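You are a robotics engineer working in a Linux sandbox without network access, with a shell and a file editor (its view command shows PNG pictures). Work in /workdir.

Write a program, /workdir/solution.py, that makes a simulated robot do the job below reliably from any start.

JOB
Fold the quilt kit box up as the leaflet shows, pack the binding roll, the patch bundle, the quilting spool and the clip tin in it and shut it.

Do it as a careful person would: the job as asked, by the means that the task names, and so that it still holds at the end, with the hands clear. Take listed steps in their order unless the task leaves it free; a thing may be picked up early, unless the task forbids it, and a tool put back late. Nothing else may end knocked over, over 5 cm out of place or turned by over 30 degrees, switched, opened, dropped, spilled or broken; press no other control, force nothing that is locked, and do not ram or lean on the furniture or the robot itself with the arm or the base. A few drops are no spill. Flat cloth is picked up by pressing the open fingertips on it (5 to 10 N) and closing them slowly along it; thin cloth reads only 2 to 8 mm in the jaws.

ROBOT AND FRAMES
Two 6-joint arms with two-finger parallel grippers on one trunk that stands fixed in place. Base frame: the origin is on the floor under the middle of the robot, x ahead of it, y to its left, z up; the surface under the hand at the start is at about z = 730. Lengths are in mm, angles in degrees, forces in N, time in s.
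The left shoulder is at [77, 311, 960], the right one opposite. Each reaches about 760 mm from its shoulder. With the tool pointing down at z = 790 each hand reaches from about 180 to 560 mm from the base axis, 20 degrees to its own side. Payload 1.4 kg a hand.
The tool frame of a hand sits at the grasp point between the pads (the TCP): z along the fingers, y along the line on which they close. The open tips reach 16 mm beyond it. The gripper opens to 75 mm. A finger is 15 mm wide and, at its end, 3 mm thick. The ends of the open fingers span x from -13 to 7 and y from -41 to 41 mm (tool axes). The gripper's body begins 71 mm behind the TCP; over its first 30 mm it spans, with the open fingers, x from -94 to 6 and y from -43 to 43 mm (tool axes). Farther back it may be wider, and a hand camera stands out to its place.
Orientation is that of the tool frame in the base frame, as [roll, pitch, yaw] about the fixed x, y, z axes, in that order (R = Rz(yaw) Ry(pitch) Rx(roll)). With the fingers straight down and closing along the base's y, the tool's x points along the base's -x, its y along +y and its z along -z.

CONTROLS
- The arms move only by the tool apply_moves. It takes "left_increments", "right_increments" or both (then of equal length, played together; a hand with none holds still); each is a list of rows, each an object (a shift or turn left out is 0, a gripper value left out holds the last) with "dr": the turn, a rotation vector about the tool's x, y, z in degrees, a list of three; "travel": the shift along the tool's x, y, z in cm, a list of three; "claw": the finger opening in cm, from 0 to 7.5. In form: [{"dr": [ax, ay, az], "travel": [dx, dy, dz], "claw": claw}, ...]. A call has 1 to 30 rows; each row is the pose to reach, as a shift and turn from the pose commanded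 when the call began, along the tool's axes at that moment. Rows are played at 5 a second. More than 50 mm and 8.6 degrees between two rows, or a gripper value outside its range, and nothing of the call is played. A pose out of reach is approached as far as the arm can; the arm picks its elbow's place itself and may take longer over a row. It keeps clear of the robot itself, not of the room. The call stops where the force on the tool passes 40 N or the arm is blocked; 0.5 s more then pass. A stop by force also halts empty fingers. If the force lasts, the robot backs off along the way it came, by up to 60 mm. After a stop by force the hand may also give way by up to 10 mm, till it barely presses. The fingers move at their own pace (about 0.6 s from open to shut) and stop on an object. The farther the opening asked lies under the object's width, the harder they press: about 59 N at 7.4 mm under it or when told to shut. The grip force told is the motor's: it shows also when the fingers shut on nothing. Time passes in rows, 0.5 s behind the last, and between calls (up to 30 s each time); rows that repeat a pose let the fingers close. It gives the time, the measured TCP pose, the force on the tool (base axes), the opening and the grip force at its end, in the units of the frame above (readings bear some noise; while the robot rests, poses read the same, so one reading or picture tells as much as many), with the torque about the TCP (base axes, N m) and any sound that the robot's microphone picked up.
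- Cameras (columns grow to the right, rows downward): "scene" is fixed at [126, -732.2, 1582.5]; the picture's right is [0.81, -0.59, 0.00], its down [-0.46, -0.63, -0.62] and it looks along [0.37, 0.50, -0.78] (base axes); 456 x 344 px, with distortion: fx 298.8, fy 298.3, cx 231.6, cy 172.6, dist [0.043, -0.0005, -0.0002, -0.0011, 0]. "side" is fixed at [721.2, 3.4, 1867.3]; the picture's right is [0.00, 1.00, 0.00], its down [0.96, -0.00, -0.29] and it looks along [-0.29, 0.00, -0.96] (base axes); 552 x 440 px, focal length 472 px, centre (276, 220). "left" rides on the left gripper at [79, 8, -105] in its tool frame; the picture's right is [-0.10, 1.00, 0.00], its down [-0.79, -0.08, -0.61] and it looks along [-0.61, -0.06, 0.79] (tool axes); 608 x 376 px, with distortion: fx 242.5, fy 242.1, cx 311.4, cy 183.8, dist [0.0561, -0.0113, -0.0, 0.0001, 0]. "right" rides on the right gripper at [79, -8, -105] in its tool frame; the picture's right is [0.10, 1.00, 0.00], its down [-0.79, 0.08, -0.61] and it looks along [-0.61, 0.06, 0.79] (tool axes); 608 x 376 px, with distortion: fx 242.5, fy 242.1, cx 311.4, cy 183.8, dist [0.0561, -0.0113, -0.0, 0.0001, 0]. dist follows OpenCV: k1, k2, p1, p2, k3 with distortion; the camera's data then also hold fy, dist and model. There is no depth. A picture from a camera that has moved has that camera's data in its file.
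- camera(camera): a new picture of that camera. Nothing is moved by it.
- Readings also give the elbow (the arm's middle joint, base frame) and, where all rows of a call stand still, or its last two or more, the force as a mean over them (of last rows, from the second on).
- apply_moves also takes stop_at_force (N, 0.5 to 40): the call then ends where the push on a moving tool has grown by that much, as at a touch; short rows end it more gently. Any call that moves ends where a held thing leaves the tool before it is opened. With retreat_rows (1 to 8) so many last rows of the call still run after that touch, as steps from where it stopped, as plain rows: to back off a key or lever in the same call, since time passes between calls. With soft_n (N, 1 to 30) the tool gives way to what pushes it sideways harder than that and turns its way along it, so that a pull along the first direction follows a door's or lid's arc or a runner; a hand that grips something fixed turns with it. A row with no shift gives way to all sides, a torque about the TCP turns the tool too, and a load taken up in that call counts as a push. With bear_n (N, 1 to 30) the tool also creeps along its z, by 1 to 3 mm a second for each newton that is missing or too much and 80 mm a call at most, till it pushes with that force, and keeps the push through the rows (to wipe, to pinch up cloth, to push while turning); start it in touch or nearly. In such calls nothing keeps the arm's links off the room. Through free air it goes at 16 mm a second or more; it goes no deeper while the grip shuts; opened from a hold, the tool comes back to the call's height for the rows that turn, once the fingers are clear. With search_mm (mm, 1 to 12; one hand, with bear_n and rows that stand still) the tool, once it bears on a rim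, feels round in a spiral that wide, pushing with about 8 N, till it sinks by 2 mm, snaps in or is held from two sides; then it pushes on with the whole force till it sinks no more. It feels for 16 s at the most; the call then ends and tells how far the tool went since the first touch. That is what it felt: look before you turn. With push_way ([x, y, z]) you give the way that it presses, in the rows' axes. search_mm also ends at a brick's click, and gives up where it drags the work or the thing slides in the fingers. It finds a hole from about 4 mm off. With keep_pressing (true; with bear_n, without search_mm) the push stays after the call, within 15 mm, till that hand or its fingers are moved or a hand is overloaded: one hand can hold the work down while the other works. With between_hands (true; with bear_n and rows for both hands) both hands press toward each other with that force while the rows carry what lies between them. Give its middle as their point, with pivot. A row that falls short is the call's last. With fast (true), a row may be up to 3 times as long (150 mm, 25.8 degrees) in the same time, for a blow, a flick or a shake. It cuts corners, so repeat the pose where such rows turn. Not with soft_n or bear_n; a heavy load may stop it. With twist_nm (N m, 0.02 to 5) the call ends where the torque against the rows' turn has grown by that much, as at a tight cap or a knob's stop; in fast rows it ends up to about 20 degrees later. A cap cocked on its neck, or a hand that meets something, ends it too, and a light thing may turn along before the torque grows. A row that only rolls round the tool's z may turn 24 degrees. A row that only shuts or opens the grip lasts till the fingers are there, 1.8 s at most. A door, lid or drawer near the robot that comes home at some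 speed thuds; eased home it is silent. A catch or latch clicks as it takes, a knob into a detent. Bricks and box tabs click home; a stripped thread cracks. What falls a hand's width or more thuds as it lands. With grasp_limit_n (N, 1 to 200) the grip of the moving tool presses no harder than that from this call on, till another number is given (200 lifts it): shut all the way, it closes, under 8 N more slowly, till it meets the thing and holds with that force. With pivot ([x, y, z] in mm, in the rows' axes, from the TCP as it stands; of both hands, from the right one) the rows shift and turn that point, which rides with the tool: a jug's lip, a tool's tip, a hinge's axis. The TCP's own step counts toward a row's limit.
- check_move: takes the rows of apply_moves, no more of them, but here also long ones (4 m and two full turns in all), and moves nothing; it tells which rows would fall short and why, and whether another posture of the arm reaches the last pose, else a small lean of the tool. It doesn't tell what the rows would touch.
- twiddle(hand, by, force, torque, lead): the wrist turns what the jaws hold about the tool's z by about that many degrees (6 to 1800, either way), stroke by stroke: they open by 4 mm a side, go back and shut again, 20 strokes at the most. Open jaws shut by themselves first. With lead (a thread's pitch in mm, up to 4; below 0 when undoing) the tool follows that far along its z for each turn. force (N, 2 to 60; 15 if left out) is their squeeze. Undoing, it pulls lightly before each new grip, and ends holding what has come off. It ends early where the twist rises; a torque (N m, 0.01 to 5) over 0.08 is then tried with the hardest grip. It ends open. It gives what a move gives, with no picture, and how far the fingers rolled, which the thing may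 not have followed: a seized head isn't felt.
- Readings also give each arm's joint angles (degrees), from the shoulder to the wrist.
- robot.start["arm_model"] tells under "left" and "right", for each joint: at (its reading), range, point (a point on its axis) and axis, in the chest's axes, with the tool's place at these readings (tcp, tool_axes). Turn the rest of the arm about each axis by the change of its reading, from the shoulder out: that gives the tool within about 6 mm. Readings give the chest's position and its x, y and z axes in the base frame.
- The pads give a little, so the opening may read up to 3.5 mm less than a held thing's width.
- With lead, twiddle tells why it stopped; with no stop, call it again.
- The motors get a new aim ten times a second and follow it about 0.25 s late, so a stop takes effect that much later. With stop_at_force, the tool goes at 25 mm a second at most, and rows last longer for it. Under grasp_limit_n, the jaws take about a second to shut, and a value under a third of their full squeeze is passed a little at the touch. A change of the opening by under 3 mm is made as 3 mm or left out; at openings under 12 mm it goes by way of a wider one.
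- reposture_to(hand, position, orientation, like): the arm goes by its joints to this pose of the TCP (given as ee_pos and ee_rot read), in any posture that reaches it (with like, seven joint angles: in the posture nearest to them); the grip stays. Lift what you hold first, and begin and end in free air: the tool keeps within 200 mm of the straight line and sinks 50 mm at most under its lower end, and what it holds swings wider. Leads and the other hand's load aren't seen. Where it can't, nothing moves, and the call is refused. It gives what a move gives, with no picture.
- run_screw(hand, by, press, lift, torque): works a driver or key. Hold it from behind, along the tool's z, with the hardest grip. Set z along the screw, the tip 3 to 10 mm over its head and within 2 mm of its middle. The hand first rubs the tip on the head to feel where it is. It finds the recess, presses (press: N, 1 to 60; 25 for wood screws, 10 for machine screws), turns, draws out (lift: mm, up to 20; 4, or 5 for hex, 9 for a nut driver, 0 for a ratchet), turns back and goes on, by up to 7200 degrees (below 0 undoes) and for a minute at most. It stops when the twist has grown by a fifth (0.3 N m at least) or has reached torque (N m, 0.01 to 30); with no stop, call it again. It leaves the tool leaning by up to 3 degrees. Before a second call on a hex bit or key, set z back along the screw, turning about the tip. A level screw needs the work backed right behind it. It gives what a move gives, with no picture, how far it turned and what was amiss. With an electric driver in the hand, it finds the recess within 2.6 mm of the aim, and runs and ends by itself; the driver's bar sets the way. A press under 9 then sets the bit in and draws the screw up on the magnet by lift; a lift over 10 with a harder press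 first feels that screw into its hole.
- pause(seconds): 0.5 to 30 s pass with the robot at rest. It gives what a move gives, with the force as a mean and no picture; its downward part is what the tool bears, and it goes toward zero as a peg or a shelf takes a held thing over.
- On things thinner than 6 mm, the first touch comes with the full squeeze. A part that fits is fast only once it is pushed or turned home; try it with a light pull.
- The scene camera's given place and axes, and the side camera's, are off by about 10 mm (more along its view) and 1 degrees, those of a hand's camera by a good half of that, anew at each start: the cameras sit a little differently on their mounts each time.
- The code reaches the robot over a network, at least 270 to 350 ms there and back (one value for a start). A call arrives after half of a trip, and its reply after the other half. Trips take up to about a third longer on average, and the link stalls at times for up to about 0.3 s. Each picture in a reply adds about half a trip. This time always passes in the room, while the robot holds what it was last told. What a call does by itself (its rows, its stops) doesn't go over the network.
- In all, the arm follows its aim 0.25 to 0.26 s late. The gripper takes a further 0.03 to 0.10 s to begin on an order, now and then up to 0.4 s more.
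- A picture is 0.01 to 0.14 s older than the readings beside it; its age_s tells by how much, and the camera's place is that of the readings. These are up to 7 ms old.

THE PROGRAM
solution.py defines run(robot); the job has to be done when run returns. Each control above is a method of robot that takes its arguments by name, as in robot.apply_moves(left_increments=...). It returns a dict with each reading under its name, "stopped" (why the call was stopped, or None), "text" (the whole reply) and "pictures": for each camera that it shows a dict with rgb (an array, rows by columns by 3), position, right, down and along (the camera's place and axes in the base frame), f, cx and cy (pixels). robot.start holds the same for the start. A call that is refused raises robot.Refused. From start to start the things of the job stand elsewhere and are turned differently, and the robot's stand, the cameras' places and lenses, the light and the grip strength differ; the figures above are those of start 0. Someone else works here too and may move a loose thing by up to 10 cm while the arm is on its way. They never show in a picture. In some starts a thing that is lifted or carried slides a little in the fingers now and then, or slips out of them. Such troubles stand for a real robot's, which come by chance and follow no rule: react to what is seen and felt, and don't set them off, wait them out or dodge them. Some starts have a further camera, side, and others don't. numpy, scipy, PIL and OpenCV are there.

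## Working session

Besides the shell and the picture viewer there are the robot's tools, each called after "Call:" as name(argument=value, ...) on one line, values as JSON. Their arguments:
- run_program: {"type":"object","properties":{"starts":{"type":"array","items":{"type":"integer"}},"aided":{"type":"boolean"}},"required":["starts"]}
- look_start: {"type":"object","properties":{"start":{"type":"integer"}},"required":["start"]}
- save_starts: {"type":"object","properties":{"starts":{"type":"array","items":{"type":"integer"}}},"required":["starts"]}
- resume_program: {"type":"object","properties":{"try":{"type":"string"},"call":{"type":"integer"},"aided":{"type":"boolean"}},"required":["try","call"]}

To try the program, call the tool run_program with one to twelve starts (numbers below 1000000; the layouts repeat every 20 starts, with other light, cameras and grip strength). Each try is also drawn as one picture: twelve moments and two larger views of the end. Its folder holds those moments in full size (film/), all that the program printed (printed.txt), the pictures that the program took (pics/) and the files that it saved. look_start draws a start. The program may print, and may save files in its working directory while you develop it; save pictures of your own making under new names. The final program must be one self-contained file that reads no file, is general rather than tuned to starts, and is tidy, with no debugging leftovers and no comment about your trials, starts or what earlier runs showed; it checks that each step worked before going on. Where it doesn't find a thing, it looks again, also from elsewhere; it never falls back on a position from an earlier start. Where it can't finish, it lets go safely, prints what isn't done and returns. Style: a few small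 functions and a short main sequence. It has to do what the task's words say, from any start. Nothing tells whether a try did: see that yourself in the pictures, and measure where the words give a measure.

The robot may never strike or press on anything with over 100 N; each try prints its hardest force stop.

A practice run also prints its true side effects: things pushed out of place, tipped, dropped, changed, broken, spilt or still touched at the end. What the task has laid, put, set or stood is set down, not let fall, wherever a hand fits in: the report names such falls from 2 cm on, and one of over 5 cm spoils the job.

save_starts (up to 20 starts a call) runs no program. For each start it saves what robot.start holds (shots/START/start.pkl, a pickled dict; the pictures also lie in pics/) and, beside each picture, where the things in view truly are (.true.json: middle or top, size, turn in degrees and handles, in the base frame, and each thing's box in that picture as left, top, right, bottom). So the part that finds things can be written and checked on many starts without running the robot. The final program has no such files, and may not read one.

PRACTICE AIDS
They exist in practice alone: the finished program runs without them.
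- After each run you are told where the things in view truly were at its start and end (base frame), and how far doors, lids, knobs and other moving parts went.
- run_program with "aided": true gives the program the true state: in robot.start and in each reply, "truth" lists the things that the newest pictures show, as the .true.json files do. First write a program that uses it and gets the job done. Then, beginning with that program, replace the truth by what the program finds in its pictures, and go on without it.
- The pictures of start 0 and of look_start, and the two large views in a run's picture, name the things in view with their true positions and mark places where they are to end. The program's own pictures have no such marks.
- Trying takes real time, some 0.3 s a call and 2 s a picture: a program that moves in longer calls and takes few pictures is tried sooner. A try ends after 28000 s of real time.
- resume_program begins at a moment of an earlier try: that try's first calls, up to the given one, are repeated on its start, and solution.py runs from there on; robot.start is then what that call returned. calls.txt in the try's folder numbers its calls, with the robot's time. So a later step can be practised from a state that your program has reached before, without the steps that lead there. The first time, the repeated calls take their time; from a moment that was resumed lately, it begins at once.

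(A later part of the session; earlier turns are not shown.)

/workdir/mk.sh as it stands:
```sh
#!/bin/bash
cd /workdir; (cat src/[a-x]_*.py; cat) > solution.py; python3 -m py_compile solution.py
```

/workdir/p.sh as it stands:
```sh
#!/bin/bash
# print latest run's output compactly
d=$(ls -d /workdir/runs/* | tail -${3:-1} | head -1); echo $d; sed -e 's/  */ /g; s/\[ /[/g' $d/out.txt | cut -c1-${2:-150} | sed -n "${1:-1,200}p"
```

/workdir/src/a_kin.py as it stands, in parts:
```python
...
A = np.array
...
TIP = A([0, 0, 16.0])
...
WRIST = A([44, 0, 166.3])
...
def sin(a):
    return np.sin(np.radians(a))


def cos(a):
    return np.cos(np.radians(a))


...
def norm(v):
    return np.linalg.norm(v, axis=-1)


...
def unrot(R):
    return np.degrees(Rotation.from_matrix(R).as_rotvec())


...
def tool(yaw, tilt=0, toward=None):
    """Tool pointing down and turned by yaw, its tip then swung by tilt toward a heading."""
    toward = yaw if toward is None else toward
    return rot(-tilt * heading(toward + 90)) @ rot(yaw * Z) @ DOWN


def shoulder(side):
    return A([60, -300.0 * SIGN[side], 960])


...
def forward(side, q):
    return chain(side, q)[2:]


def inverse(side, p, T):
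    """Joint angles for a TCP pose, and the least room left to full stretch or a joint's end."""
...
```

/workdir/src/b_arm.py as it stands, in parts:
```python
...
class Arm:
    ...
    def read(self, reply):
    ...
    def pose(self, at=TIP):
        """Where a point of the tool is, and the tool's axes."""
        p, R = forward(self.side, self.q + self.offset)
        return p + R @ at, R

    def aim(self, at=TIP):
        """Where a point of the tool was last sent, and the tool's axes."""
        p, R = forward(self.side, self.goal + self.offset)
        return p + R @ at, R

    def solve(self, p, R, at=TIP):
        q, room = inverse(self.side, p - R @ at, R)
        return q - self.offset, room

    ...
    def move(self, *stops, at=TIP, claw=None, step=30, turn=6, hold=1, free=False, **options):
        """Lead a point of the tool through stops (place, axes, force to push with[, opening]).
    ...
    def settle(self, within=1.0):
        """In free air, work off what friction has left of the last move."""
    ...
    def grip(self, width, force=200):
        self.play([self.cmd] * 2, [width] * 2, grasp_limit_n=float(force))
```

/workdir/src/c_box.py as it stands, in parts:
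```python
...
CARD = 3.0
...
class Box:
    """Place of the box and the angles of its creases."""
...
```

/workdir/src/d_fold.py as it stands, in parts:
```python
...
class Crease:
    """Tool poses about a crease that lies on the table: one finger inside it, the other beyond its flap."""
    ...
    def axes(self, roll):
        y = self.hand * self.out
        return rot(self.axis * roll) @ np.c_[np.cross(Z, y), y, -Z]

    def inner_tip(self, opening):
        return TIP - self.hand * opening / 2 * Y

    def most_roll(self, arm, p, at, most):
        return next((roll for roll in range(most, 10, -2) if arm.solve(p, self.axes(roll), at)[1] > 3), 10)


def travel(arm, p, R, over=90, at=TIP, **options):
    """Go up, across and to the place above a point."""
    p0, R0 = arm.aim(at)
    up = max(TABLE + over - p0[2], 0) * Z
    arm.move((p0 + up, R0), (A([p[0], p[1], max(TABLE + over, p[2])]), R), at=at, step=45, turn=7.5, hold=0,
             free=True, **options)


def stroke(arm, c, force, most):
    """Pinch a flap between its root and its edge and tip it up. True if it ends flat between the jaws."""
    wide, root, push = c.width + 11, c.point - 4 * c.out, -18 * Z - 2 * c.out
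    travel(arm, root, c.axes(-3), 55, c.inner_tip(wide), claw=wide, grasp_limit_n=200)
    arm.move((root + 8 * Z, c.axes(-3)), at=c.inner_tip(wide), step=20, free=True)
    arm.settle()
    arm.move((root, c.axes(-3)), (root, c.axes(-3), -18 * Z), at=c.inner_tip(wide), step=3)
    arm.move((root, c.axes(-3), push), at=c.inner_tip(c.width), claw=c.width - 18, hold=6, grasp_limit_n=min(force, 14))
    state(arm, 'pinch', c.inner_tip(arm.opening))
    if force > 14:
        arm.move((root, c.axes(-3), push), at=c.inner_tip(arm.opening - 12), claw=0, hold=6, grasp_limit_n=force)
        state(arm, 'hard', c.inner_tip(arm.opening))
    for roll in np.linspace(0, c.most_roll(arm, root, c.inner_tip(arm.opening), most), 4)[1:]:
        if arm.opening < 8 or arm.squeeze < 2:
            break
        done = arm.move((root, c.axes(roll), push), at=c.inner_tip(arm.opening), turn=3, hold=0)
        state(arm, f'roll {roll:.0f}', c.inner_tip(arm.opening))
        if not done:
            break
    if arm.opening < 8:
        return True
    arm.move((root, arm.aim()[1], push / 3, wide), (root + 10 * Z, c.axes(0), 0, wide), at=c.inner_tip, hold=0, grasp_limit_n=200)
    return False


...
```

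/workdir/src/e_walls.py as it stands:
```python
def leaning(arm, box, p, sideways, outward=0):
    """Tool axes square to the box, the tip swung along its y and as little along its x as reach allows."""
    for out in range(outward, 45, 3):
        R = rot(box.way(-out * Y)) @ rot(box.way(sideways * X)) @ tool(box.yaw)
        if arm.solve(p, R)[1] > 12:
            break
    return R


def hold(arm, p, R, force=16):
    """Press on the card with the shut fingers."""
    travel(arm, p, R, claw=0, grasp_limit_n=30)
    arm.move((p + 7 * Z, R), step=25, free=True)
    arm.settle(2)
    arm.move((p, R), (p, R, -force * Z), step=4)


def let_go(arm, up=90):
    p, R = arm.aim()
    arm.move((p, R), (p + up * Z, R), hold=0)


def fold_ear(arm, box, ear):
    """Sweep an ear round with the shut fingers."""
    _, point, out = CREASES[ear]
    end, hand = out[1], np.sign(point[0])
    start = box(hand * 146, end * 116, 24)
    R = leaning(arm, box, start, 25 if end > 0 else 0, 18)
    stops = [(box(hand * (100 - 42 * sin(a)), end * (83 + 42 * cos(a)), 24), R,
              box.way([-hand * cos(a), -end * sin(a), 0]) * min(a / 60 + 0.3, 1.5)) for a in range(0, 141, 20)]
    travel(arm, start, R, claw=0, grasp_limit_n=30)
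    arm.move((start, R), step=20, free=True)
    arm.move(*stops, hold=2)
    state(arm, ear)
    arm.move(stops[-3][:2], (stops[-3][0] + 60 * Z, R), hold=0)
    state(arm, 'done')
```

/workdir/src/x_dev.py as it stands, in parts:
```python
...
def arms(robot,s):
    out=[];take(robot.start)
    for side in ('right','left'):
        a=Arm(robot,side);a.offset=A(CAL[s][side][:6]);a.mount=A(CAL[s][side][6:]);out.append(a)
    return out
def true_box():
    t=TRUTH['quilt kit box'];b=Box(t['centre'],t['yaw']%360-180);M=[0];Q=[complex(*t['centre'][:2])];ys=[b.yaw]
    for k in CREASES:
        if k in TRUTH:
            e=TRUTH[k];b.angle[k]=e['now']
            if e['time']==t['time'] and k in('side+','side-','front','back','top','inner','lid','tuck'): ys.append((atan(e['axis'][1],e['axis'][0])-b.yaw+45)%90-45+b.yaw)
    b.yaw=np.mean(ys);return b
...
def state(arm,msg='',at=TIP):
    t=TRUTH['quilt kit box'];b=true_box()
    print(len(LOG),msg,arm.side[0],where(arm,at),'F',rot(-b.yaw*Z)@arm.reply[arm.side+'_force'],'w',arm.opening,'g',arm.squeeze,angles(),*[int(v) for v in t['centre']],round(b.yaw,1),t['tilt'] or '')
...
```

```bash
cd /workdir && ./p.sh
```

```text
/workdir/runs/029_start16
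8 pinch r [-96.4 -19.6 1.1] F [-6.5 1.3 20.7] w 47.6 g 17.8 430 -170 731 -4.0 
9 roll 10 r [-96.9 -20. 1.4] F [-7.2 -0.4 19. ] w 46.0 g 10.4 side-=13 430 -170 731 -4.0 
10 roll 20 r [-96.1 -20.6 1.8] F [-6.8 -0.1 17.2] w 46.0 g 10.7 side-=24 430 -170 731 -4.0 
11 roll 30 r [-96. -21.4 1.8] F [-7.1 -1.4 17.5] w 45.6 g 8.3 side-=34 430 -170 731 -4.0 
19 pinch r [-94.9 -21.4 0.9] F [-6.7 -0.9 20.5] w 49.1 g 11.4 side-=10 429 -169 731 -4.0 
20 roll 15 r [-95.4 -21.9 1.5] F [-6.9 -1.2 17.5] w 46.4 g 14.4 side-=28 429 -169 731 -4.0 
21 roll 29 r [-95.9 -22.6 1.3] F [-7.3 -1. 18.7] w 46.0 g 11.6 side-=43 430 -169 731 -4.0 
22 roll 44 r [-95.6 -23.1 1. ] F [-9.1 -2.1 16.5] w 45.6 g 9.2 side-=58 430 -169 731 -4.0 
30 pinch r [-94.6 -20.6 1.1] F [-4.4 -0.5 19.2] w 44.9 g 8.4 side-=26 428 -168 731 -4.0 
31 roll 15 r [-94.7 -21.5 1.4] F [-6.1 0.2 17.7] w 42.1 g 12.7 side-=44 428 -168 731 -4.0 
32 roll 29 r [-94.2 -22.3 1.3] F [-7.7 -1.4 18. ] w 41.7 g 9.2 side-=60 428 -168 731 -4.0 
33 roll 44 r [-94.2 -23.4 1.7] F [-8.4 -2.6 17.8] w 40.2 g 9.7 side-=76 428 -168 731 -4.0 
39 pinch r [-95.4 -20. 1. ] F [-3.4 -0.9 16.6] w 35.5 g 3.8 side-=41 426 -168 731 -3.5 
40 hard r [-93.9 -20.5 1.2] F [-4.2 -1.7 17.5] w 2.3 g 36.5 side-=85 424 -167 731 -3.4 
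42 clamp r [-93.7 -21.4 19.8] F [0.5 2. 0.3] w 2.0 g 58.7 429 -167 741 -4.0 4
43 dragged r [-94.3 -18.4 1.6] F [5.7 2.2 -2.8] w 2.0 g 58.9 373 -172 742 -0.6 4
44 bend 48 r [-108.3 -23.1 11.4] F [-8.3 -2.3 22.7] w 3.5 g 59.0 side-=112 side+=8 435 -158 744 0.0 8
47 done r [-104.9 -21.1 81.5] F [0.3 -2.2 -2.7] w 30.0 g 0.0 side-=61 side+=1 381 -171 732 -2.3 
51 pinch r [89.5 -16.7 0.2] F [8.3 2.3 14.5] w 51.1 g 12.1 382 -171 731 -2.3 
52 roll 10 r [88. -16.9 0.6] F [5.9 2.1 14.9] w 50.7 g 9.3 side+=15 382 -171 731 -2.3 
53 roll 20 r [85.8 -17.3 -0.4] F [4.9 1.7 15.1] w 50.3 g 6.1 side+=26 382 -171 731 -2.3 
54 roll 30 r [91.5 -16. 0.1] F [5. 0.5 10.4] w 34.3 g 0.0 side+=6 379 -172 731 -1.8 
62 pinch r [89.1 -15.1 0.2] F [6.5 2. 15.2] w 50.7 g 8.9 380 -170 731 -1.8 
63 roll 16 r [89.8 -15. 0.2] F [5.8 2.6 13.4] w 46.8 g 15.1 side+=26 379 -170 731 -1.8 
64 roll 32 r [87.4 -14.9 -0.9] F [5. 0.4 14.3] w 46.4 g 13.4 side+=42 379 -170 731 -1.8 
65 roll 48 r [86.1 -14.8 -2. ] F [2.2 1.1 18.6] w 46.0 g 11.9 side+=58 379 -170 731 -1.8 
73 pinch r [92.3 -16.6 0.1] F [8.2 2.8 14.8] w 43.3 g 11.0 side+=26 379 -169 731 -1.8 
74 roll 16 r [89. -16. 0.2] F [6.3 1.8 14.9] w 41.7 g 13.6 side+=47 379 -169 731 -1.8 
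75 roll 32 r [87. -16.1 -0.7] F [6. 2. 13.4] w 41.3 g 9.8 side+=63 379 -169 731 -1.8 
76 roll 48 r [85.9 -15.6 -1.8] F [1.5 1.1 19.3] w 39.8 g 11.0 side+=80 379 -169 731 -1.8 
84 pinch r [91. -14.6 0.2] F [6.4 3. 14.5] w 35.5 g 3.3 side+=42 383 -169 731 -2.3 
85 hard r [90.3 -14.1 0.2] F [1.3 -0.3 15.5] w 2.3 g 36.0 side+=86 384 -169 731 -2.3 
87 clamp r [92.6 -14.7 18.5] F [5.5 1.4 0.1] w 2.0 g 58.8 380 -172 739 -2.3 4
88 dragged r [92.8 -17.6 -2.4] F [8.5 3.5 -0.3] w 2.0 g 58.5 374 -174 738 -2.3 4
! 89 right ['stopped in row 16 (right hand): the force on the tool passed its limit at 45 N (the readings are from after the stop); the commanded pose
89 bend 58 r [108.9 -14.9 -3.2] F [1.6 2.9 7.3] w 12.5 g 43.4 side+=117 344 -180 732 -0.5 
92 done r [99.8 -17.8 81.2] F [-1.5 -0.1 -3.1] w 30.0 g 0.1 side+=66 377 -173 732 -1.8 
97 pinch r [-23.1 136.4 1.3] F [3. 6.5 15.4] w 50.7 g 7.3 377 -172 732 -1.8 
98 roll 10 r [-23.3 138.7 1.8] F [3.1 4.6 15.7] w 48.4 g 11.3 top=4 inner=9 377 -173 732 -1.8 
99 roll 20 r [-23. 138.2 1.8] F [2.5 5.6 16.3] w 48.0 g 8.8 top=8 inner=15 377 -173 732 -1.8 
100 roll 30 r [-23. 137.5 1.9] F [3.6 4.9 15.5] w 47.6 g 6.8 inner=25 377 -173 732 -1.8 
106 pinch r [-22.1 136.4 1.2] F [4.2 6.3 15.5] w 50.3 g 9.3 top=0 inner=6 377 -173 732 -1.8 
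107 roll 15 r [-21.6 136.5 1.5] F [1.9 5.3 16.5] w 48.8 g 8.4 top=4 inner=20 377 -173 732 -1.8 
108 roll 30 r [-21.4 139.9 2.5] F [1. 4.3 14.3] w 44.5 g 12.5 top=7 inner=32 377 -174 732 -1.8 
109 roll 45 r [-23.3 138. 0.3] F [0.1 3.1 19.1] w 44.5 g 11.9 inner=47 377 -174 732 -1.8 
111 pre r [-0.7 -62.6 85.6] F [7.8 2.6 -1.6] w 58.1 g 0.1 top=-0 inner=19 377 -175 732 -1.8 
114 hold l [1.3 171.1 -4.2] F [0.2 -0.5 15.5] w 0.0 g 35.6 front=-3 top=-5 inner=7 377 -175 733 -1.8 
REACH right [227.5 -286.5 820. ] [12.5 -65.7 177.1 26. 99.5 9.9] -0.8110015675085833
! 115 right ["right hand out of reach, approached as far as the arm can: row 6 (row 6: the arm would meet the robot's body; short by 21.0 mm and 3.0 d
REACH right [227.5 -286.5 754. ] [12.5 -12. 191.9 -42.5 99.5 9.9] -15.620197771660258
! 116 right ["right hand out of reach, approached as far as the arm can: row 1 (row 1: the arm would meet the robot's body; short by 22.0 mm and 4.0 d
REACH right [273.2 -296.9 754. ] [3.5 3. 182.7 -49.1 93.5 3.1] -6.481933309736348
REACH right [287.6 -294.8 754. ] [4.1 5. 179.5 -47.9 93.9 3.5] -3.2510633024375863
REACH right [300.5 -287.9 754. ] [6.4 6.7 176.5 -46.5 95.5 5.2] -0.23788293627930557
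! 117 right ["right hand out of reach, approached as far as the arm can: row 1 (row 1: the arm would meet the robot's body; short by 21.0 mm and 3.0 d
117 back ear- r [-109. -101.2 86.9] F [-0.3 -1. -1. ] w 0.0 g 45.8 377 -175 733 -1.8 
! 118 right ["right hand out of reach, approached as far as the arm can: row 1 (row 1: the arm would meet the robot's body; short by 18.0 mm and 2.0 d
118 done r [-102.5 -99. 81.8] F [-0.1 -1.4 0.3] w 0.0 g 45.5 377 -175 733 -1.8 
121 back ear+ r [78.9 -56. 28.8] F [-6.5 -2.7 2. ] w 0.0 g 45.7 front=0 inner=5 side+=60 back ear+=146 378 -173 732 -1.1 
122 done r [67. -78.1 89.5] F [-1.6 0.6 -1.7] w 0.0 g 45.5 back ear+=77 378 -173 732 -1.1 
125 front ear+ r [89.5 66.4 37.8] F [-6.9 0.6 3.6] w 0.0 g 45.3 front=-2 side+=69 front ear+=149 back ear+=75 373 -175 732 -2.9 1
126 done r [68.7 84.7 91. ] F [-0.7 -1.1 -2. ] w 0.0 g 45.0 side+=66 front ear+=79 373 -175 732 -2.9 
! 128 right ["right hand out of reach, approached as far as the arm can: row 2 (row 2: the arm would meet the robot's body; short by 9.0 mm and 0.0 de
! 129 right ["right hand out of reach, approached as far as the arm can: row 1 (row 1: the arm would meet the robot's body; short by 16.0 mm and 1.0 d
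129 front ear- r [-145.5 111.2 57.8] F [-4.3 -1.7 2. ] w 0.0 g 45.2 373 -175 732 -2.9 
! 130 right ["right hand out of reach, approached as far as the arm can: row 1 (row 1: the arm would meet the robot's body; short by 28.0 mm and 2.0 d
130 done r [-145. 111.7 58.1] F [-3.7 -1.8 1.4] w 0.0 g 44.8 373 -175 732 -2.9 
131 end l [10.3 164.6 95.6] F [0.1 1. -1.8] w 0.0 g 35.8 top=-1 inner=13 372 -174 732 -2.2 
```

```bash
cd /workdir
./mk.sh <<'E'
import re
def main(robot):
    R,L=arms(robot,16)
    L.move((A([250,450,1000.]),tool(0)))
    R.move((A([380,-250,880.]),tool(0)))
    p0,R0=forward('right',R.cmd)
    def ok(p,T):
        q,room=inverse('right',p-T@TIP,T)
        if room<1: return 'j'
        r=robot.check_move(right_increments=[{'dr':unrot(R0.T@T).tolist(),'travel':(R0.T@(p+[70,0,0]-T@TIP-p0)/10).tolist()},{'dr':unrot(R0.T@T).tolist(),'travel':(R0.T@(p-T@TIP-p0)/10).tolist()}])['text']
        return 'b' if 'body' in r else 'x' if 'short' in r and 'no row' not in r.lower() and 'short by' in r else 'ok'
    for y,z in ((-420,750),(-180,750),(-50,750),(-180,830)):
        for yaw,tilt in ((0,0),(0,20),(-45,0),(-80,0),(-80,20),(-80,45)):
            lo,hi,why=140,420,''
            while hi-lo>6:
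                m=(lo+hi)/2;k=ok(A([m,y,z]),tool(yaw,tilt,0))
                if k=='ok':hi=m
                else:lo=m;why=k
            T=tool(yaw,tilt,0);p=A([hi,y,z])-T@TIP
            print(y,z,yaw,tilt,round(hi),why,'cam',p+T@[79,-8,-105],'wrist',p-T@WRIST)
E
```

```text
(no output)
```

Call:
run_program(starts=[16], aided=true)

```text
start 16: the program ran to its end; ended at 47 s after 131 calls; force stops 0; side effects: none; picture: runs/030_start16/film.png
truly, at the start (base frame, mm): quilt kit box middle [431.0, -170.0, 731.0], turned 176.0 degrees; binding roll middle [299.0, 189.0, 753.0], turned -90.0 degrees; quilt kit box inside top [431.0, -172.0, 733.0], turned 176.0 degrees; patch bundle middle [423.0, 125.0, 749.0], turned -86.0 degrees; quilting spool middle [326.0, 117.0, 755.0], turned -90.0 degrees; clip tin middle [401.0, 195.0, 747.0], turned -93.0 degrees; quilt kit box right front ear middle [321.0, -52.0, 731.0], turned to -0.0 degrees (shut 90.0, open 0.0); quilt kit box right side middle [313.0, -161.0, 731.0], turned to 0.0 degrees (shut 90.0, open 0.0); parts board middle [361.0, 157.0, 734.0], turned -90.0 degrees; quilt kit box front wall middle [439.0, -61.0, 731.0], turned to -0.0 degrees (shut 90.0, open 0.0); quilt kit box right back ear middle [305.0, -270.0, 731.0], turned to 0.0 degrees (shut 90.0, open 0.0); quilt kit box wall top middle [441.0, -33.0, 731.0], turned to -0.0 degrees (shut 90.0, open 0.0); quilt kit box inner wall middle [444.0, -5.0, 731.0], turned to -0.0 degrees (shut 90.0, open 0.0); quilt kit box back wall middle [423.0, -279.0, 731.0], turned to -0.0 degrees (shut 90.0, open 0.0); quilt kit box right lid wing middle [307.0, -378.0, 731.0], turned to 0.0 degrees (shut 90.0, open 0.0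); quilt kit box left front ear middle [558.0, -69.0, 731.0], turned to -0.0 degrees (shut 90.0, open 0.0)
truly, at the end (base frame, mm): quilt kit box middle [431.0, -170.0, 731.0], turned 176.0 degrees; binding roll middle [299.0, 189.0, 753.0], turned -90.0 degrees; quilt kit box inside top [431.0, -172.0, 733.0], turned 176.0 degrees; patch bundle middle [423.0, 125.0, 749.0], turned -86.0 degrees; quilting spool middle [326.0, 117.0, 755.0], turned -90.0 degrees; clip tin middle [401.0, 195.0, 747.0], turned -93.0 degrees; quilt kit box back wall middle [423.0, -279.0, 731.0], turned to -0.0 degrees (shut 90.0, open 0.0); quilt kit box right back ear middle [305.0, -270.0, 731.0], turned to 0.0 degrees (shut 90.0, open 0.0); quilt kit box right side middle [313.0, -161.0, 731.0], turned to 0.0 degrees (shut 90.0, open 0.0); quilt kit box lid middle [416.0, -383.0, 731.0], turned to 0.0 degrees (shut 90.0, open 0.0); quilt kit box right lid wing middle [307.0, -378.0, 731.0], turned to 0.0 degrees (shut 90.0, open 0.0); quilt kit box left back ear middle [542.0, -287.0, 731.0], turned to 0.0 degrees (shut 90.0, open 0.0); quilt kit box left side middle [550.0, -179.0, 731.0], turned to 0.0 degrees (shut 90.0, open 0.0); quilt kit box front wall middle [439.0, -61.0, 731.0], turned to -0.0 degrees (shut 90.0, open 0.0); quilt kit box left lid wing middle [523.0, -394.0, 731.0], turned to 0.0 degrees (shut 90.0, open 0.0); quilt kit box right front ear middle [321.0, -52.0, 731.0], turned to -0.0 degrees (shut 90.0, open 0.0)
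truly, parts that move: quilt kit box right front ear turns from 90 (shut) to 0 (open) degrees: -0 at the start, -0 to -0 on the way, -0 at the end; quilt kit box right side turns from 90 (shut) to 0 (open) degrees: 0 at the start, 0 to 0 on the way, 0 at the end; quilt kit box front wall turns from 90 (shut) to 0 (open) degrees: -0 at the start, -0 to -0 on the way, -0 at the end; quilt kit box right back ear turns from 90 (shut) to 0 (open) degrees: 0 at the start, 0 to 0 on the way, 0 at the end; quilt kit box wall top turns from 90 (shut) to 0 (open) degrees: -0 at the start, -0 to -0 on the way, -0 at the end; quilt kit box inner wall turns from 90 (shut) to 0 (open) degrees: -0 at the start, -0 to -0 on the way, -0 at the end; quilt kit box back wall turns from 90 (shut) to 0 (open) degrees: -0 at the start, -0 to -0 on the way, -0 at the end; quilt kit box right lid wing turns from 90 (shut) to 0 (open) degrees: 0 at the start, 0 to 0 on the way, 0 at the end
```

```bash
cd /workdir && ./p.sh
```

```text
/workdir/runs/030_start16
-420 750 0 0 171 b cam [91.6 -428. 871. ] wrist [214.6 -420. 932.3]
-420 750 0 20 306 b cam [190.6 -428. 836.7] wrist [285.2 -420. 936.4]
-420 750 -45 0 188 b cam [126.6 -369.8 871. ] wrist [219.2 -451.1 932.3]
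-420 750 -80 0 228 b cam [205.9 -343.6 871. ] wrist [235.1 -463.3 932.3]
-420 750 -80 20 254 b cam [192.1 -343.6 856.3] wrist [198.6 -463.3 923.9]
-420 750 -80 45 293 b cam [192.3 -343.6 820.3] wrist [169.6 -463.3 884.3]
-180 750 0 0 175 b cam [96. -188. 871.] wrist [219. -180. 932.3]
-180 750 0 20 306 b cam [190.6 -188. 836.7] wrist [285.2 -180. 936.4]
-180 750 -45 0 210 b cam [148.5 -129.8 871. ] wrist [241.1 -211.1 932.3]
-180 750 -80 0 228 b cam [205.9 -103.6 871. ] wrist [235.1 -223.3 932.3]
-180 750 -80 20 254 b cam [192.1 -103.6 856.3] wrist [198.6 -223.3 923.9]
-180 750 -80 45 319 j cam [218.5 -103.6 820.3] wrist [195.9 -223.3 884.3]
-50 750 0 0 171 b cam [91.6 -58. 871. ] wrist [214.6 -50. 932.3]
-50 750 0 20 306 b cam [190.6 -58. 836.7] wrist [285.2 -50. 936.4]
-50 750 -45 0 210 b cam [148.5 0.2 871. ] wrist [241.1 -81.1 932.3]
-50 750 -80 0 328 j cam [306.5 26.4 871. ] wrist [335.8 -93.3 932.3]
-50 750 -80 20 376 j cam [314.6 26.4 856.3] wrist [321.1 -93.3 923.9]
-50 750 -80 45 381 j cam [279.8 26.4 820.3] wrist [257.1 -93.3 884.3]
-180 830 0 0 171 b cam [91.6 -188. 951. ] wrist [214.6 -180. 1012.3]
-180 830 0 20 179 b cam [63.8 -188. 916.7] wrist [158.4 -180. 1016.4]
-180 830 -45 0 201 b cam [139.7 -129.8 951. ] wrist [232.4 -211.1 1012.3]
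-180 830 -80 0 210 b cam [188.4 -103.6 951. ] wrist [217.6 -223.3 1012.3]
-180 830 -80 20 232 b cam [170.2 -103.6 936.3] wrist [176.7 -223.3 1003.9]
-180 830 -80 45 293 j cam [192.3 -103.6 900.3] wrist [169.6 -223.3 964.3]
```

```bash
cd /workdir
python3 - <<'E'
s=open('src/d_fold.py').read()
a=s.index('def stroke')
s=s[:a]+'''def pinch(arm, c, force):
    """Press one fingertip on a flap's root and close the other on its edge."""
    wide, root = c.width + 11, c.point - 4 * c.out
    travel(arm, root, c.axes(-3), 55, c.inner_tip(wide), claw=wide, grasp_limit_n=200)
    arm.move((root + 8 * Z, c.axes(-3)), at=c.inner_tip(wide), step=20, free=True)
    arm.settle()
    arm.move((root, c.axes(-3)), (root, c.axes(-3), -18 * Z), at=c.inner_tip(wide), step=3)
    arm.move((root, c.axes(-3), -18 * Z - 2 * c.out), at=c.inner_tip(c.width), claw=c.width - 24, hold=6, grasp_limit_n=force)
    state(arm, 'pinch', c.inner_tip(arm.opening))


def tip_up(arm, c, most):
    """Roll the hand about the pinched flap's root, and let the flap go."""
    wide, root, push = c.width + 11, c.point - 4 * c.out, arm.push
    for roll in np.linspace(0, c.most_roll(arm, root, c.inner_tip(arm.opening), most), 4)[1:]:
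        if arm.squeeze < 2 or not arm.move((root, c.axes(roll), push), at=c.inner_tip(arm.opening), turn=3, hold=0):
            break
    state(arm, f'roll {roll:.0f}', c.inner_tip(arm.opening))
    arm.move((root, arm.aim()[1], push / 3, wide), (root + 10 * Z, c.axes(0), 0, wide), at=c.inner_tip, hold=0, grasp_limit_n=200)


def clamp(arm, c):
    """Shut on a pinched flap, rising so that its edge stays put on the pad and the tips end clear of the crease."""
    start = np.degrees(np.arccos(min((arm.opening + 1) / c.width, 0.94)))
    deep, root = c.width * sin(start), c.point - 2 * c.out
    arm.move((root, c.axes(0), -3 * Z), at=c.inner_tip(arm.opening))
    arm.move(*[(root + (c.width * sin(a) - deep) * Z, c.axes(0), -2 * Z, deep * cos(a) / sin(a))
               for a in np.linspace(start, 90, 8)[1:]], at=c.inner_tip, hold=4, grasp_limit_n=60)
    state(arm, f'clamp {start:.0f}')
    return 1 < arm.opening < 6


def overbend(arm, c):
    """Bend a flap held by its faces so far that it springs back to about upright."""
    hinge = c.point - CARD / 2 * Z
    at = TIP + (arm.pose()[0] - hinge)[2] * Z
    arm.move((hinge + Z, c.axes(0)), at=at, step=15, turn=3)
    state(arm, 'dragged', at)
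    top = c.most_roll(arm, hinge, at, 58)
    arm.move((hinge, c.axes(15), -3 * Z), (hinge, c.axes(top), -4 * Z), at=at, turn=4)
    state(arm, f'bend {top}', at)
    arm.move((hinge, c.axes(0), -2 * Z), (hinge, c.axes(-10)), at=at, hold=0)
    arm.grip(30)
    arm.move((hinge + 50 * Z, c.axes(-10)), at=at)
    state(arm, 'done')


def raise_flap(arm, box, flap, along, hand, goal=None):
    for k in range(7):
        c = Crease(true_box(), flap, along, hand)
        pinch(arm, c, 14 if k else 10)
        if k < 2 or arm.opening > 0.89 * c.width:
            tip_up(arm, c, 48 if k else 28)
        elif clamp(arm, c):
            overbend(arm, Crease(goal or true_box(), flap, along, hand))
            return True
    return False
'''
open('src/d_fold.py','w').write(s)
s=open('src/e_walls.py').read()
s=s.replace("if arm.solve(p, R)[1] > 12:","if arm.solve(p, R)[1] > 12 or norm((p - shoulder(arm.side))[:2]) < 400:")
s=s.replace("""    start = box(hand * 146, end * 116, 24)
    R = leaning(arm, box, start, 25 if end > 0 else 0, 18)""","""    start = box(146 if hand > 0 else -162, end * 116, 27)
    R = leaning(arm, box, start, 15 if end > 0 else 0, 18 if hand > 0 else 0)""").replace("* cos(a)), 24), R,","* cos(a)), 27), R,")
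open('src/e_walls.py','w').write(s)
E
cat > main.txt <<'E'
def main(robot):
    R,L=arms(robot,16)
    L.move((A([250,400,950.]),tool(0)))
    b=true_box()
    if not raise_flap(R,b,'side-',-20,1,Box([395,b.centre[1]],0)): return
    if not raise_flap(R,b,'side+',20,-1): return
    for k in range(3):
        c=Crease(true_box(),'inner',-25,1);pinch(R,c,14 if k else 10);tip_up(R,c,45 if k else 28)
    travel(R,true_box()(0,-60,0),tool(0));state(R,'pre')
    b=true_box();p=b(0,168,3)
    hold(L,p,leaning(L,b,p,-40));state(L,'hold')
    for ear in ('back ear-','back ear+','front ear+','front ear-'):
        fold_ear(R,true_box(),ear)
    let_go(L);state(L,'end')
E
./mk.sh < main.txt
```

```text
(no output)
```

Call:
run_program(starts=[16], aided=true)

```text
start 16: the program ran to its end; ended at 298 s after 146 calls; force stops 0; side effects: none; picture: runs/031_start16/film.png
truly, at the start (base frame, mm): quilt kit box middle [431.0, -170.0, 731.0], turned 176.0 degrees; binding roll middle [299.0, 189.0, 753.0], turned -90.0 degrees; quilt kit box inside top [431.0, -172.0, 733.0], turned 176.0 degrees; patch bundle middle [423.0, 125.0, 749.0], turned -86.0 degrees; quilting spool middle [326.0, 117.0, 755.0], turned -90.0 degrees; clip tin middle [401.0, 195.0, 747.0], turned -93.0 degrees; quilt kit box right front ear middle [321.0, -52.0, 731.0], turned to -0.0 degrees (shut 90.0, open 0.0); quilt kit box right side middle [313.0, -161.0, 731.0], turned to 0.0 degrees (shut 90.0, open 0.0); parts board middle [361.0, 157.0, 734.0], turned -90.0 degrees; quilt kit box front wall middle [439.0, -61.0, 731.0], turned to -0.0 degrees (shut 90.0, open 0.0); quilt kit box right back ear middle [305.0, -270.0, 731.0], turned to 0.0 degrees (shut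 90.0, open 0.0); quilt kit box wall top middle [441.0, -33.0, 731.0], turned to -0.0 degrees (shut 90.0, open 0.0); quilt kit box inner wall middle [444.0, -5.0, 731.0], turned to -0.0 degrees (shut 90.0, open 0.0); quilt kit box back wall middle [423.0, -279.0, 731.0], turned to -0.0 degrees (shut 90.0, open 0.0); quilt kit box right lid wing middle [307.0, -378.0, 731.0], turned to 0.0 degrees (shut 90.0, open 0.0); quilt kit box left front ear middle [558.0, -69.0, 731.0], turned to -0.0 degrees (shut 90.0, open 0.0)
truly, at the end (base frame, mm): quilt kit box middle [382.0, -173.0, 732.0], turned 180.0 degrees; binding roll middle [299.0, 189.0, 753.0], turned -90.0 degrees; quilt kit box inside top [382.0, -175.0, 733.0], turned 180.0 degrees; patch bundle middle [423.0, 125.0, 749.0], turned -86.0 degrees; quilting spool middle [326.0, 117.0, 755.0], turned -90.0 degrees; clip tin middle [401.0, 195.0, 747.0], turned -93.0 degrees; quilt kit box right front ear middle [280.0, -63.0, 756.0], turned to 0.5 degrees (shut 90.0, open 0.0); quilt kit box inner wall middle [382.0, -8.0, 737.0], turned to 14.0 degrees (shut 90.0, open 0.0); quilt kit box right side middle [280.0, -173.0, 756.0], turned to 70.5 degrees (shut 90.0, open 0.0); quilt kit box wall top middle [382.0, -36.0, 732.0], turned to -1.4 degrees (shut 90.0, open 0.0); quilt kit box front wall middle [382.0, -64.0, 732.0], turned to -0.8 degrees (shut 90.0, open 0.0); quilt kit box left front ear middle [481.0, -64.0, 757.0], turned to 3.6 degrees (shut 90.0, open 0.0); parts board middle [361.0, 157.0, 734.0], turned -90.0 degrees; quilt kit box left side middle [483.0, -173.0, 756.0], turned to 72.8 degrees (shut 90.0, open 0.0); quilt kit box right back ear middle [279.0, -282.0, 755.0], turned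 to -1.2 degrees (shut 90.0, open 0.0); quilt kit box back wall middle [382.0, -283.0, 732.0], turned to 0.1 degrees (shut 90.0, open 0.0)
truly, parts that move: quilt kit box right front ear turns from 90 (shut) to 0 (open) degrees: -0 at the start, -0 to 0.5 on the way, 0.5 at the end; quilt kit box right side turns from 90 (shut) to 0 (open) degrees: 0 at the start, 0 to 132.5 on the way, 70.5 at the end; quilt kit box front wall turns from 90 (shut) to 0 (open) degrees: -0 at the start, -3.3 to 0.6 on the way, -0.8 at the end; quilt kit box right back ear turns from 90 (shut) to 0 (open) degrees: 0 at the start, -1.2 to 0 on the way, -1.2 at the end; quilt kit box wall top turns from 90 (shut) to 0 (open) degrees: -0 at the start, -5.5 to 9.6 on the way, -1.4 at the end; quilt kit box inner wall turns from 90 (shut) to 0 (open) degrees: -0 at the start, -0.2 to 61.2 on the way, 14 at the end; quilt kit box back wall turns from 90 (shut) to 0 (open) degrees: -0 at the start, -0.8 to 0.8 on the way, 0.1 at the end; quilt kit box right lid wing turns from 90 (shut) to 0 (open) degrees: 0 at the start, 0 to 0.5 on the way, 0.5 at the end
```

```bash
cd /workdir && ./p.sh
```

```text
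/workdir/runs/031_start16
6 pinch r [-92.3 -18. 0.9] F [-7. -0.9 18.5] w 52.3 g 7.8 430 -170 731 -4.0 
9 roll 28 r [-97.4 -19.7 1.2] F [-5.3 -0.9 13.8] w 26.1 g 0.1 side-=8 431 -169 731 -4.0 
15 pinch r [-92.4 -19.9 1.2] F [-5.4 -1.4 19. ] w 51.1 g 11.8 429 -169 731 -4.0 
18 roll 44 r [-96. -22.2 1.5] F [-9.4 -2. 17.7] w 45.6 g 11.7 side-=55 431 -169 731 -4.0 
24 pinch r [-94.2 -17.5 1.3] F [-6.4 0.2 19.7] w 45.6 g 10.3 side-=24 429 -169 731 -3.5 
27 roll 44 r [-94.9 -20.3 2.2] F [-10.1 -2.6 17.2] w 40.6 g 9.1 side-=75 430 -169 731 -3.5 
35 pinch r [-95.1 -22.1 1.3] F [-3.7 -1.2 18.1] w 34.3 g 3.6 side-=43 427 -168 731 -3.4 
! 36 right ['stopped in row 3 (right hand): the held thing left the tool; the commanded pose is now the measured one']
37 clamp 46 r [-95.2 -22.8 16. ] F [-6.2 -2. 2.4] w 2.3 g 28.9 side-=86 431 -165 736 -3.5 2
38 dragged r [-94.7 -20.4 1. ] F [4.3 1.7 -2. ] w 2.3 g 28.8 398 -171 735 -1.1 2
39 bend 46 r [-102.3 -23.5 -3.7] F [-6.7 -2.4 6.2] w 2.3 g 28.3 side-=132 411 -163 731 0.0 
42 done r [-102.5 -21.1 66.7] F [0.2 -0.2 -3.3] w 30.4 g 0.1 side-=69 405 -169 732 -1.8 
49 pinch r [91.5 -17.7 -0.1] F [7.8 2.1 16.1] w 49.5 g 9.4 side+=2 405 -169 731 -1.8 
51 roll 28 r [93.5 -16.9 0.6] F [4.7 1.2 13.2] w 27.7 g 0.0 405 -170 732 -1.8 
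59 pinch r [88.6 -15.6 -0.1] F [1.5 0.9 15.1] w 51.5 g 9.6 404 -167 731 -2.4 
62 roll 48 r [86.9 -14.9 -2.7] F [1.8 0.8 20.3] w 46.4 g 11.5 side+=53 402 -167 731 -2.4 
70 pinch r [90. -15.8 0.1] F [5.6 2. 14. ] w 46.4 g 9.5 side+=22 405 -167 731 -2.9 
73 roll 48 r [86. -15.2 -2.5] F [-0.3 1.3 21.8] w 41.7 g 11.1 side+=76 404 -167 731 -2.9 
81 pinch r [91.4 -15.9 -0.1] F [4.7 3. 15. ] w 35.9 g 3.6 side+=41 410 -165 731 -2.9 
! 82 right ['stopped in row 3 (right hand): the held thing left the tool; the commanded pose is now the measured one']
83 clamp 43 r [93. -15.2 7.7] F [9.3 2.4 -3.1] w 2.3 g 24.1 side+=87 400 -170 732 -3.4 
84 dragged r [94.3 -17.8 -0.1] F [9.3 4.4 -2.5] w 2.3 g 24.6 394 -173 732 -3.4 
85 bend 58 r [95.8 -16.6 3.5] F [-2.2 1.5 26.5] w 9.0 g 58.8 side+=134 394 -175 732 -2.2 
88 done r [91.3 -16.3 56.6] F [-0.3 0.4 -2.4] w 30.0 g 0.0 side+=73 402 -173 732 -2.9 
93 pinch r [3.5 130.4 1. ] F [5.2 6.7 14.5] w 56.6 g 9.8 380 -168 732 0.0 
95 roll 28 r [4.3 133.7 1.5] F [2.2 3. 14. ] w 41.7 g 0.1 380 -169 732 0.0 
103 pinch r [-24.6 137.8 1.5] F [3.7 7.1 15. ] w 49.5 g 15.6 380 -169 732 0.0 
106 roll 45 r [-26.3 139. 0.6] F [2. 3.2 18.7] w 44.1 g 16.6 top=6 inner=42 380 -171 732 0.0 
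114 pinch r [-21.5 136.4 1.6] F [3.4 6.1 15. ] w 49.1 g 10.4 top=0 inner=16 380 -171 732 0.0 
117 roll 45 r [-22. 138.8 0.9] F [0.3 2.6 20.4] w 42.5 g 13.9 top=4 inner=61 380 -173 732 0.0 
119 pre r [-2.2 -63.5 88.8] F [7.1 1.1 -1.3] w 57.7 g 0.1 top=-0 inner=28 380 -173 732 0.0 
123 hold l [-1.6 171.8 -3.9] F [-2.8 0.6 15.6] w 0.0 g 10.4 front=-3 top=-5 inner=8 380 -173 734 0.0 1
! 124 right ["right hand out of reach, approached as far as the arm can: row 5 (row 5: the arm would meet the robot's body; short by 15.0 mm and 0.0 d
! 125 right ["right hand out of reach, approached as far as the arm can: row 1 (row 1: the arm would meet the robot's body; short by 14.0 mm and 1.0 d
126 back ear- r [-135.7 -82.1 34.8] F [3.5 -8.8 3.6] w 0.0 g 0.1 front=1 inner=5 side-=50 397 -168 731 4.0 
127 done r [-75.7 -76.5 87. ] F [-0.7 0.5 -2. ] w 0.0 g 0.0 front=-3 side-=72 397 -168 733 4.0 1
130 back ear+ r [95.4 -52.2 35.8] F [-6.4 -3.2 0.9] w 0.0 g 0.0 side+=104 394 -168 733 3.4 
131 done r [75.4 -68.9 86.7] F [-1.6 0.2 -3.7] w 0.0 g 0.0 side+=73 386 -170 734 1.1 
134 front ear+ r [97.8 61.3 36.9] F [-6.5 -0.9 2.5] w 0.0 g 0.7 top=-4 side-=69 side+=103 front ear+=4 376 -172 733 -2.2 1
135 done r [70.2 82. 88.8] F [-0.9 -1.1 -2.8] w 0.0 g 0.0 front=-1 side+=74 376 -172 732 -2.2 
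138 front ear- r [-91.6 64.4 30.8] F [3.7 5. -0.5] w 0.0 g 0.1 side-=120 383 -175 731 -0.5 
139 done r [-54.6 86.1 90.7] F [0.2 -1. -1.7] w 0.0 g 0.1 side-=72 383 -175 732 -0.5 
140 end l [2. 167. 98.1] F [-0.4 -0.1 -2.2] w 0.0 g 11.0 top=-1 inner=14 side-=70 382 -173 732 0.0 
```

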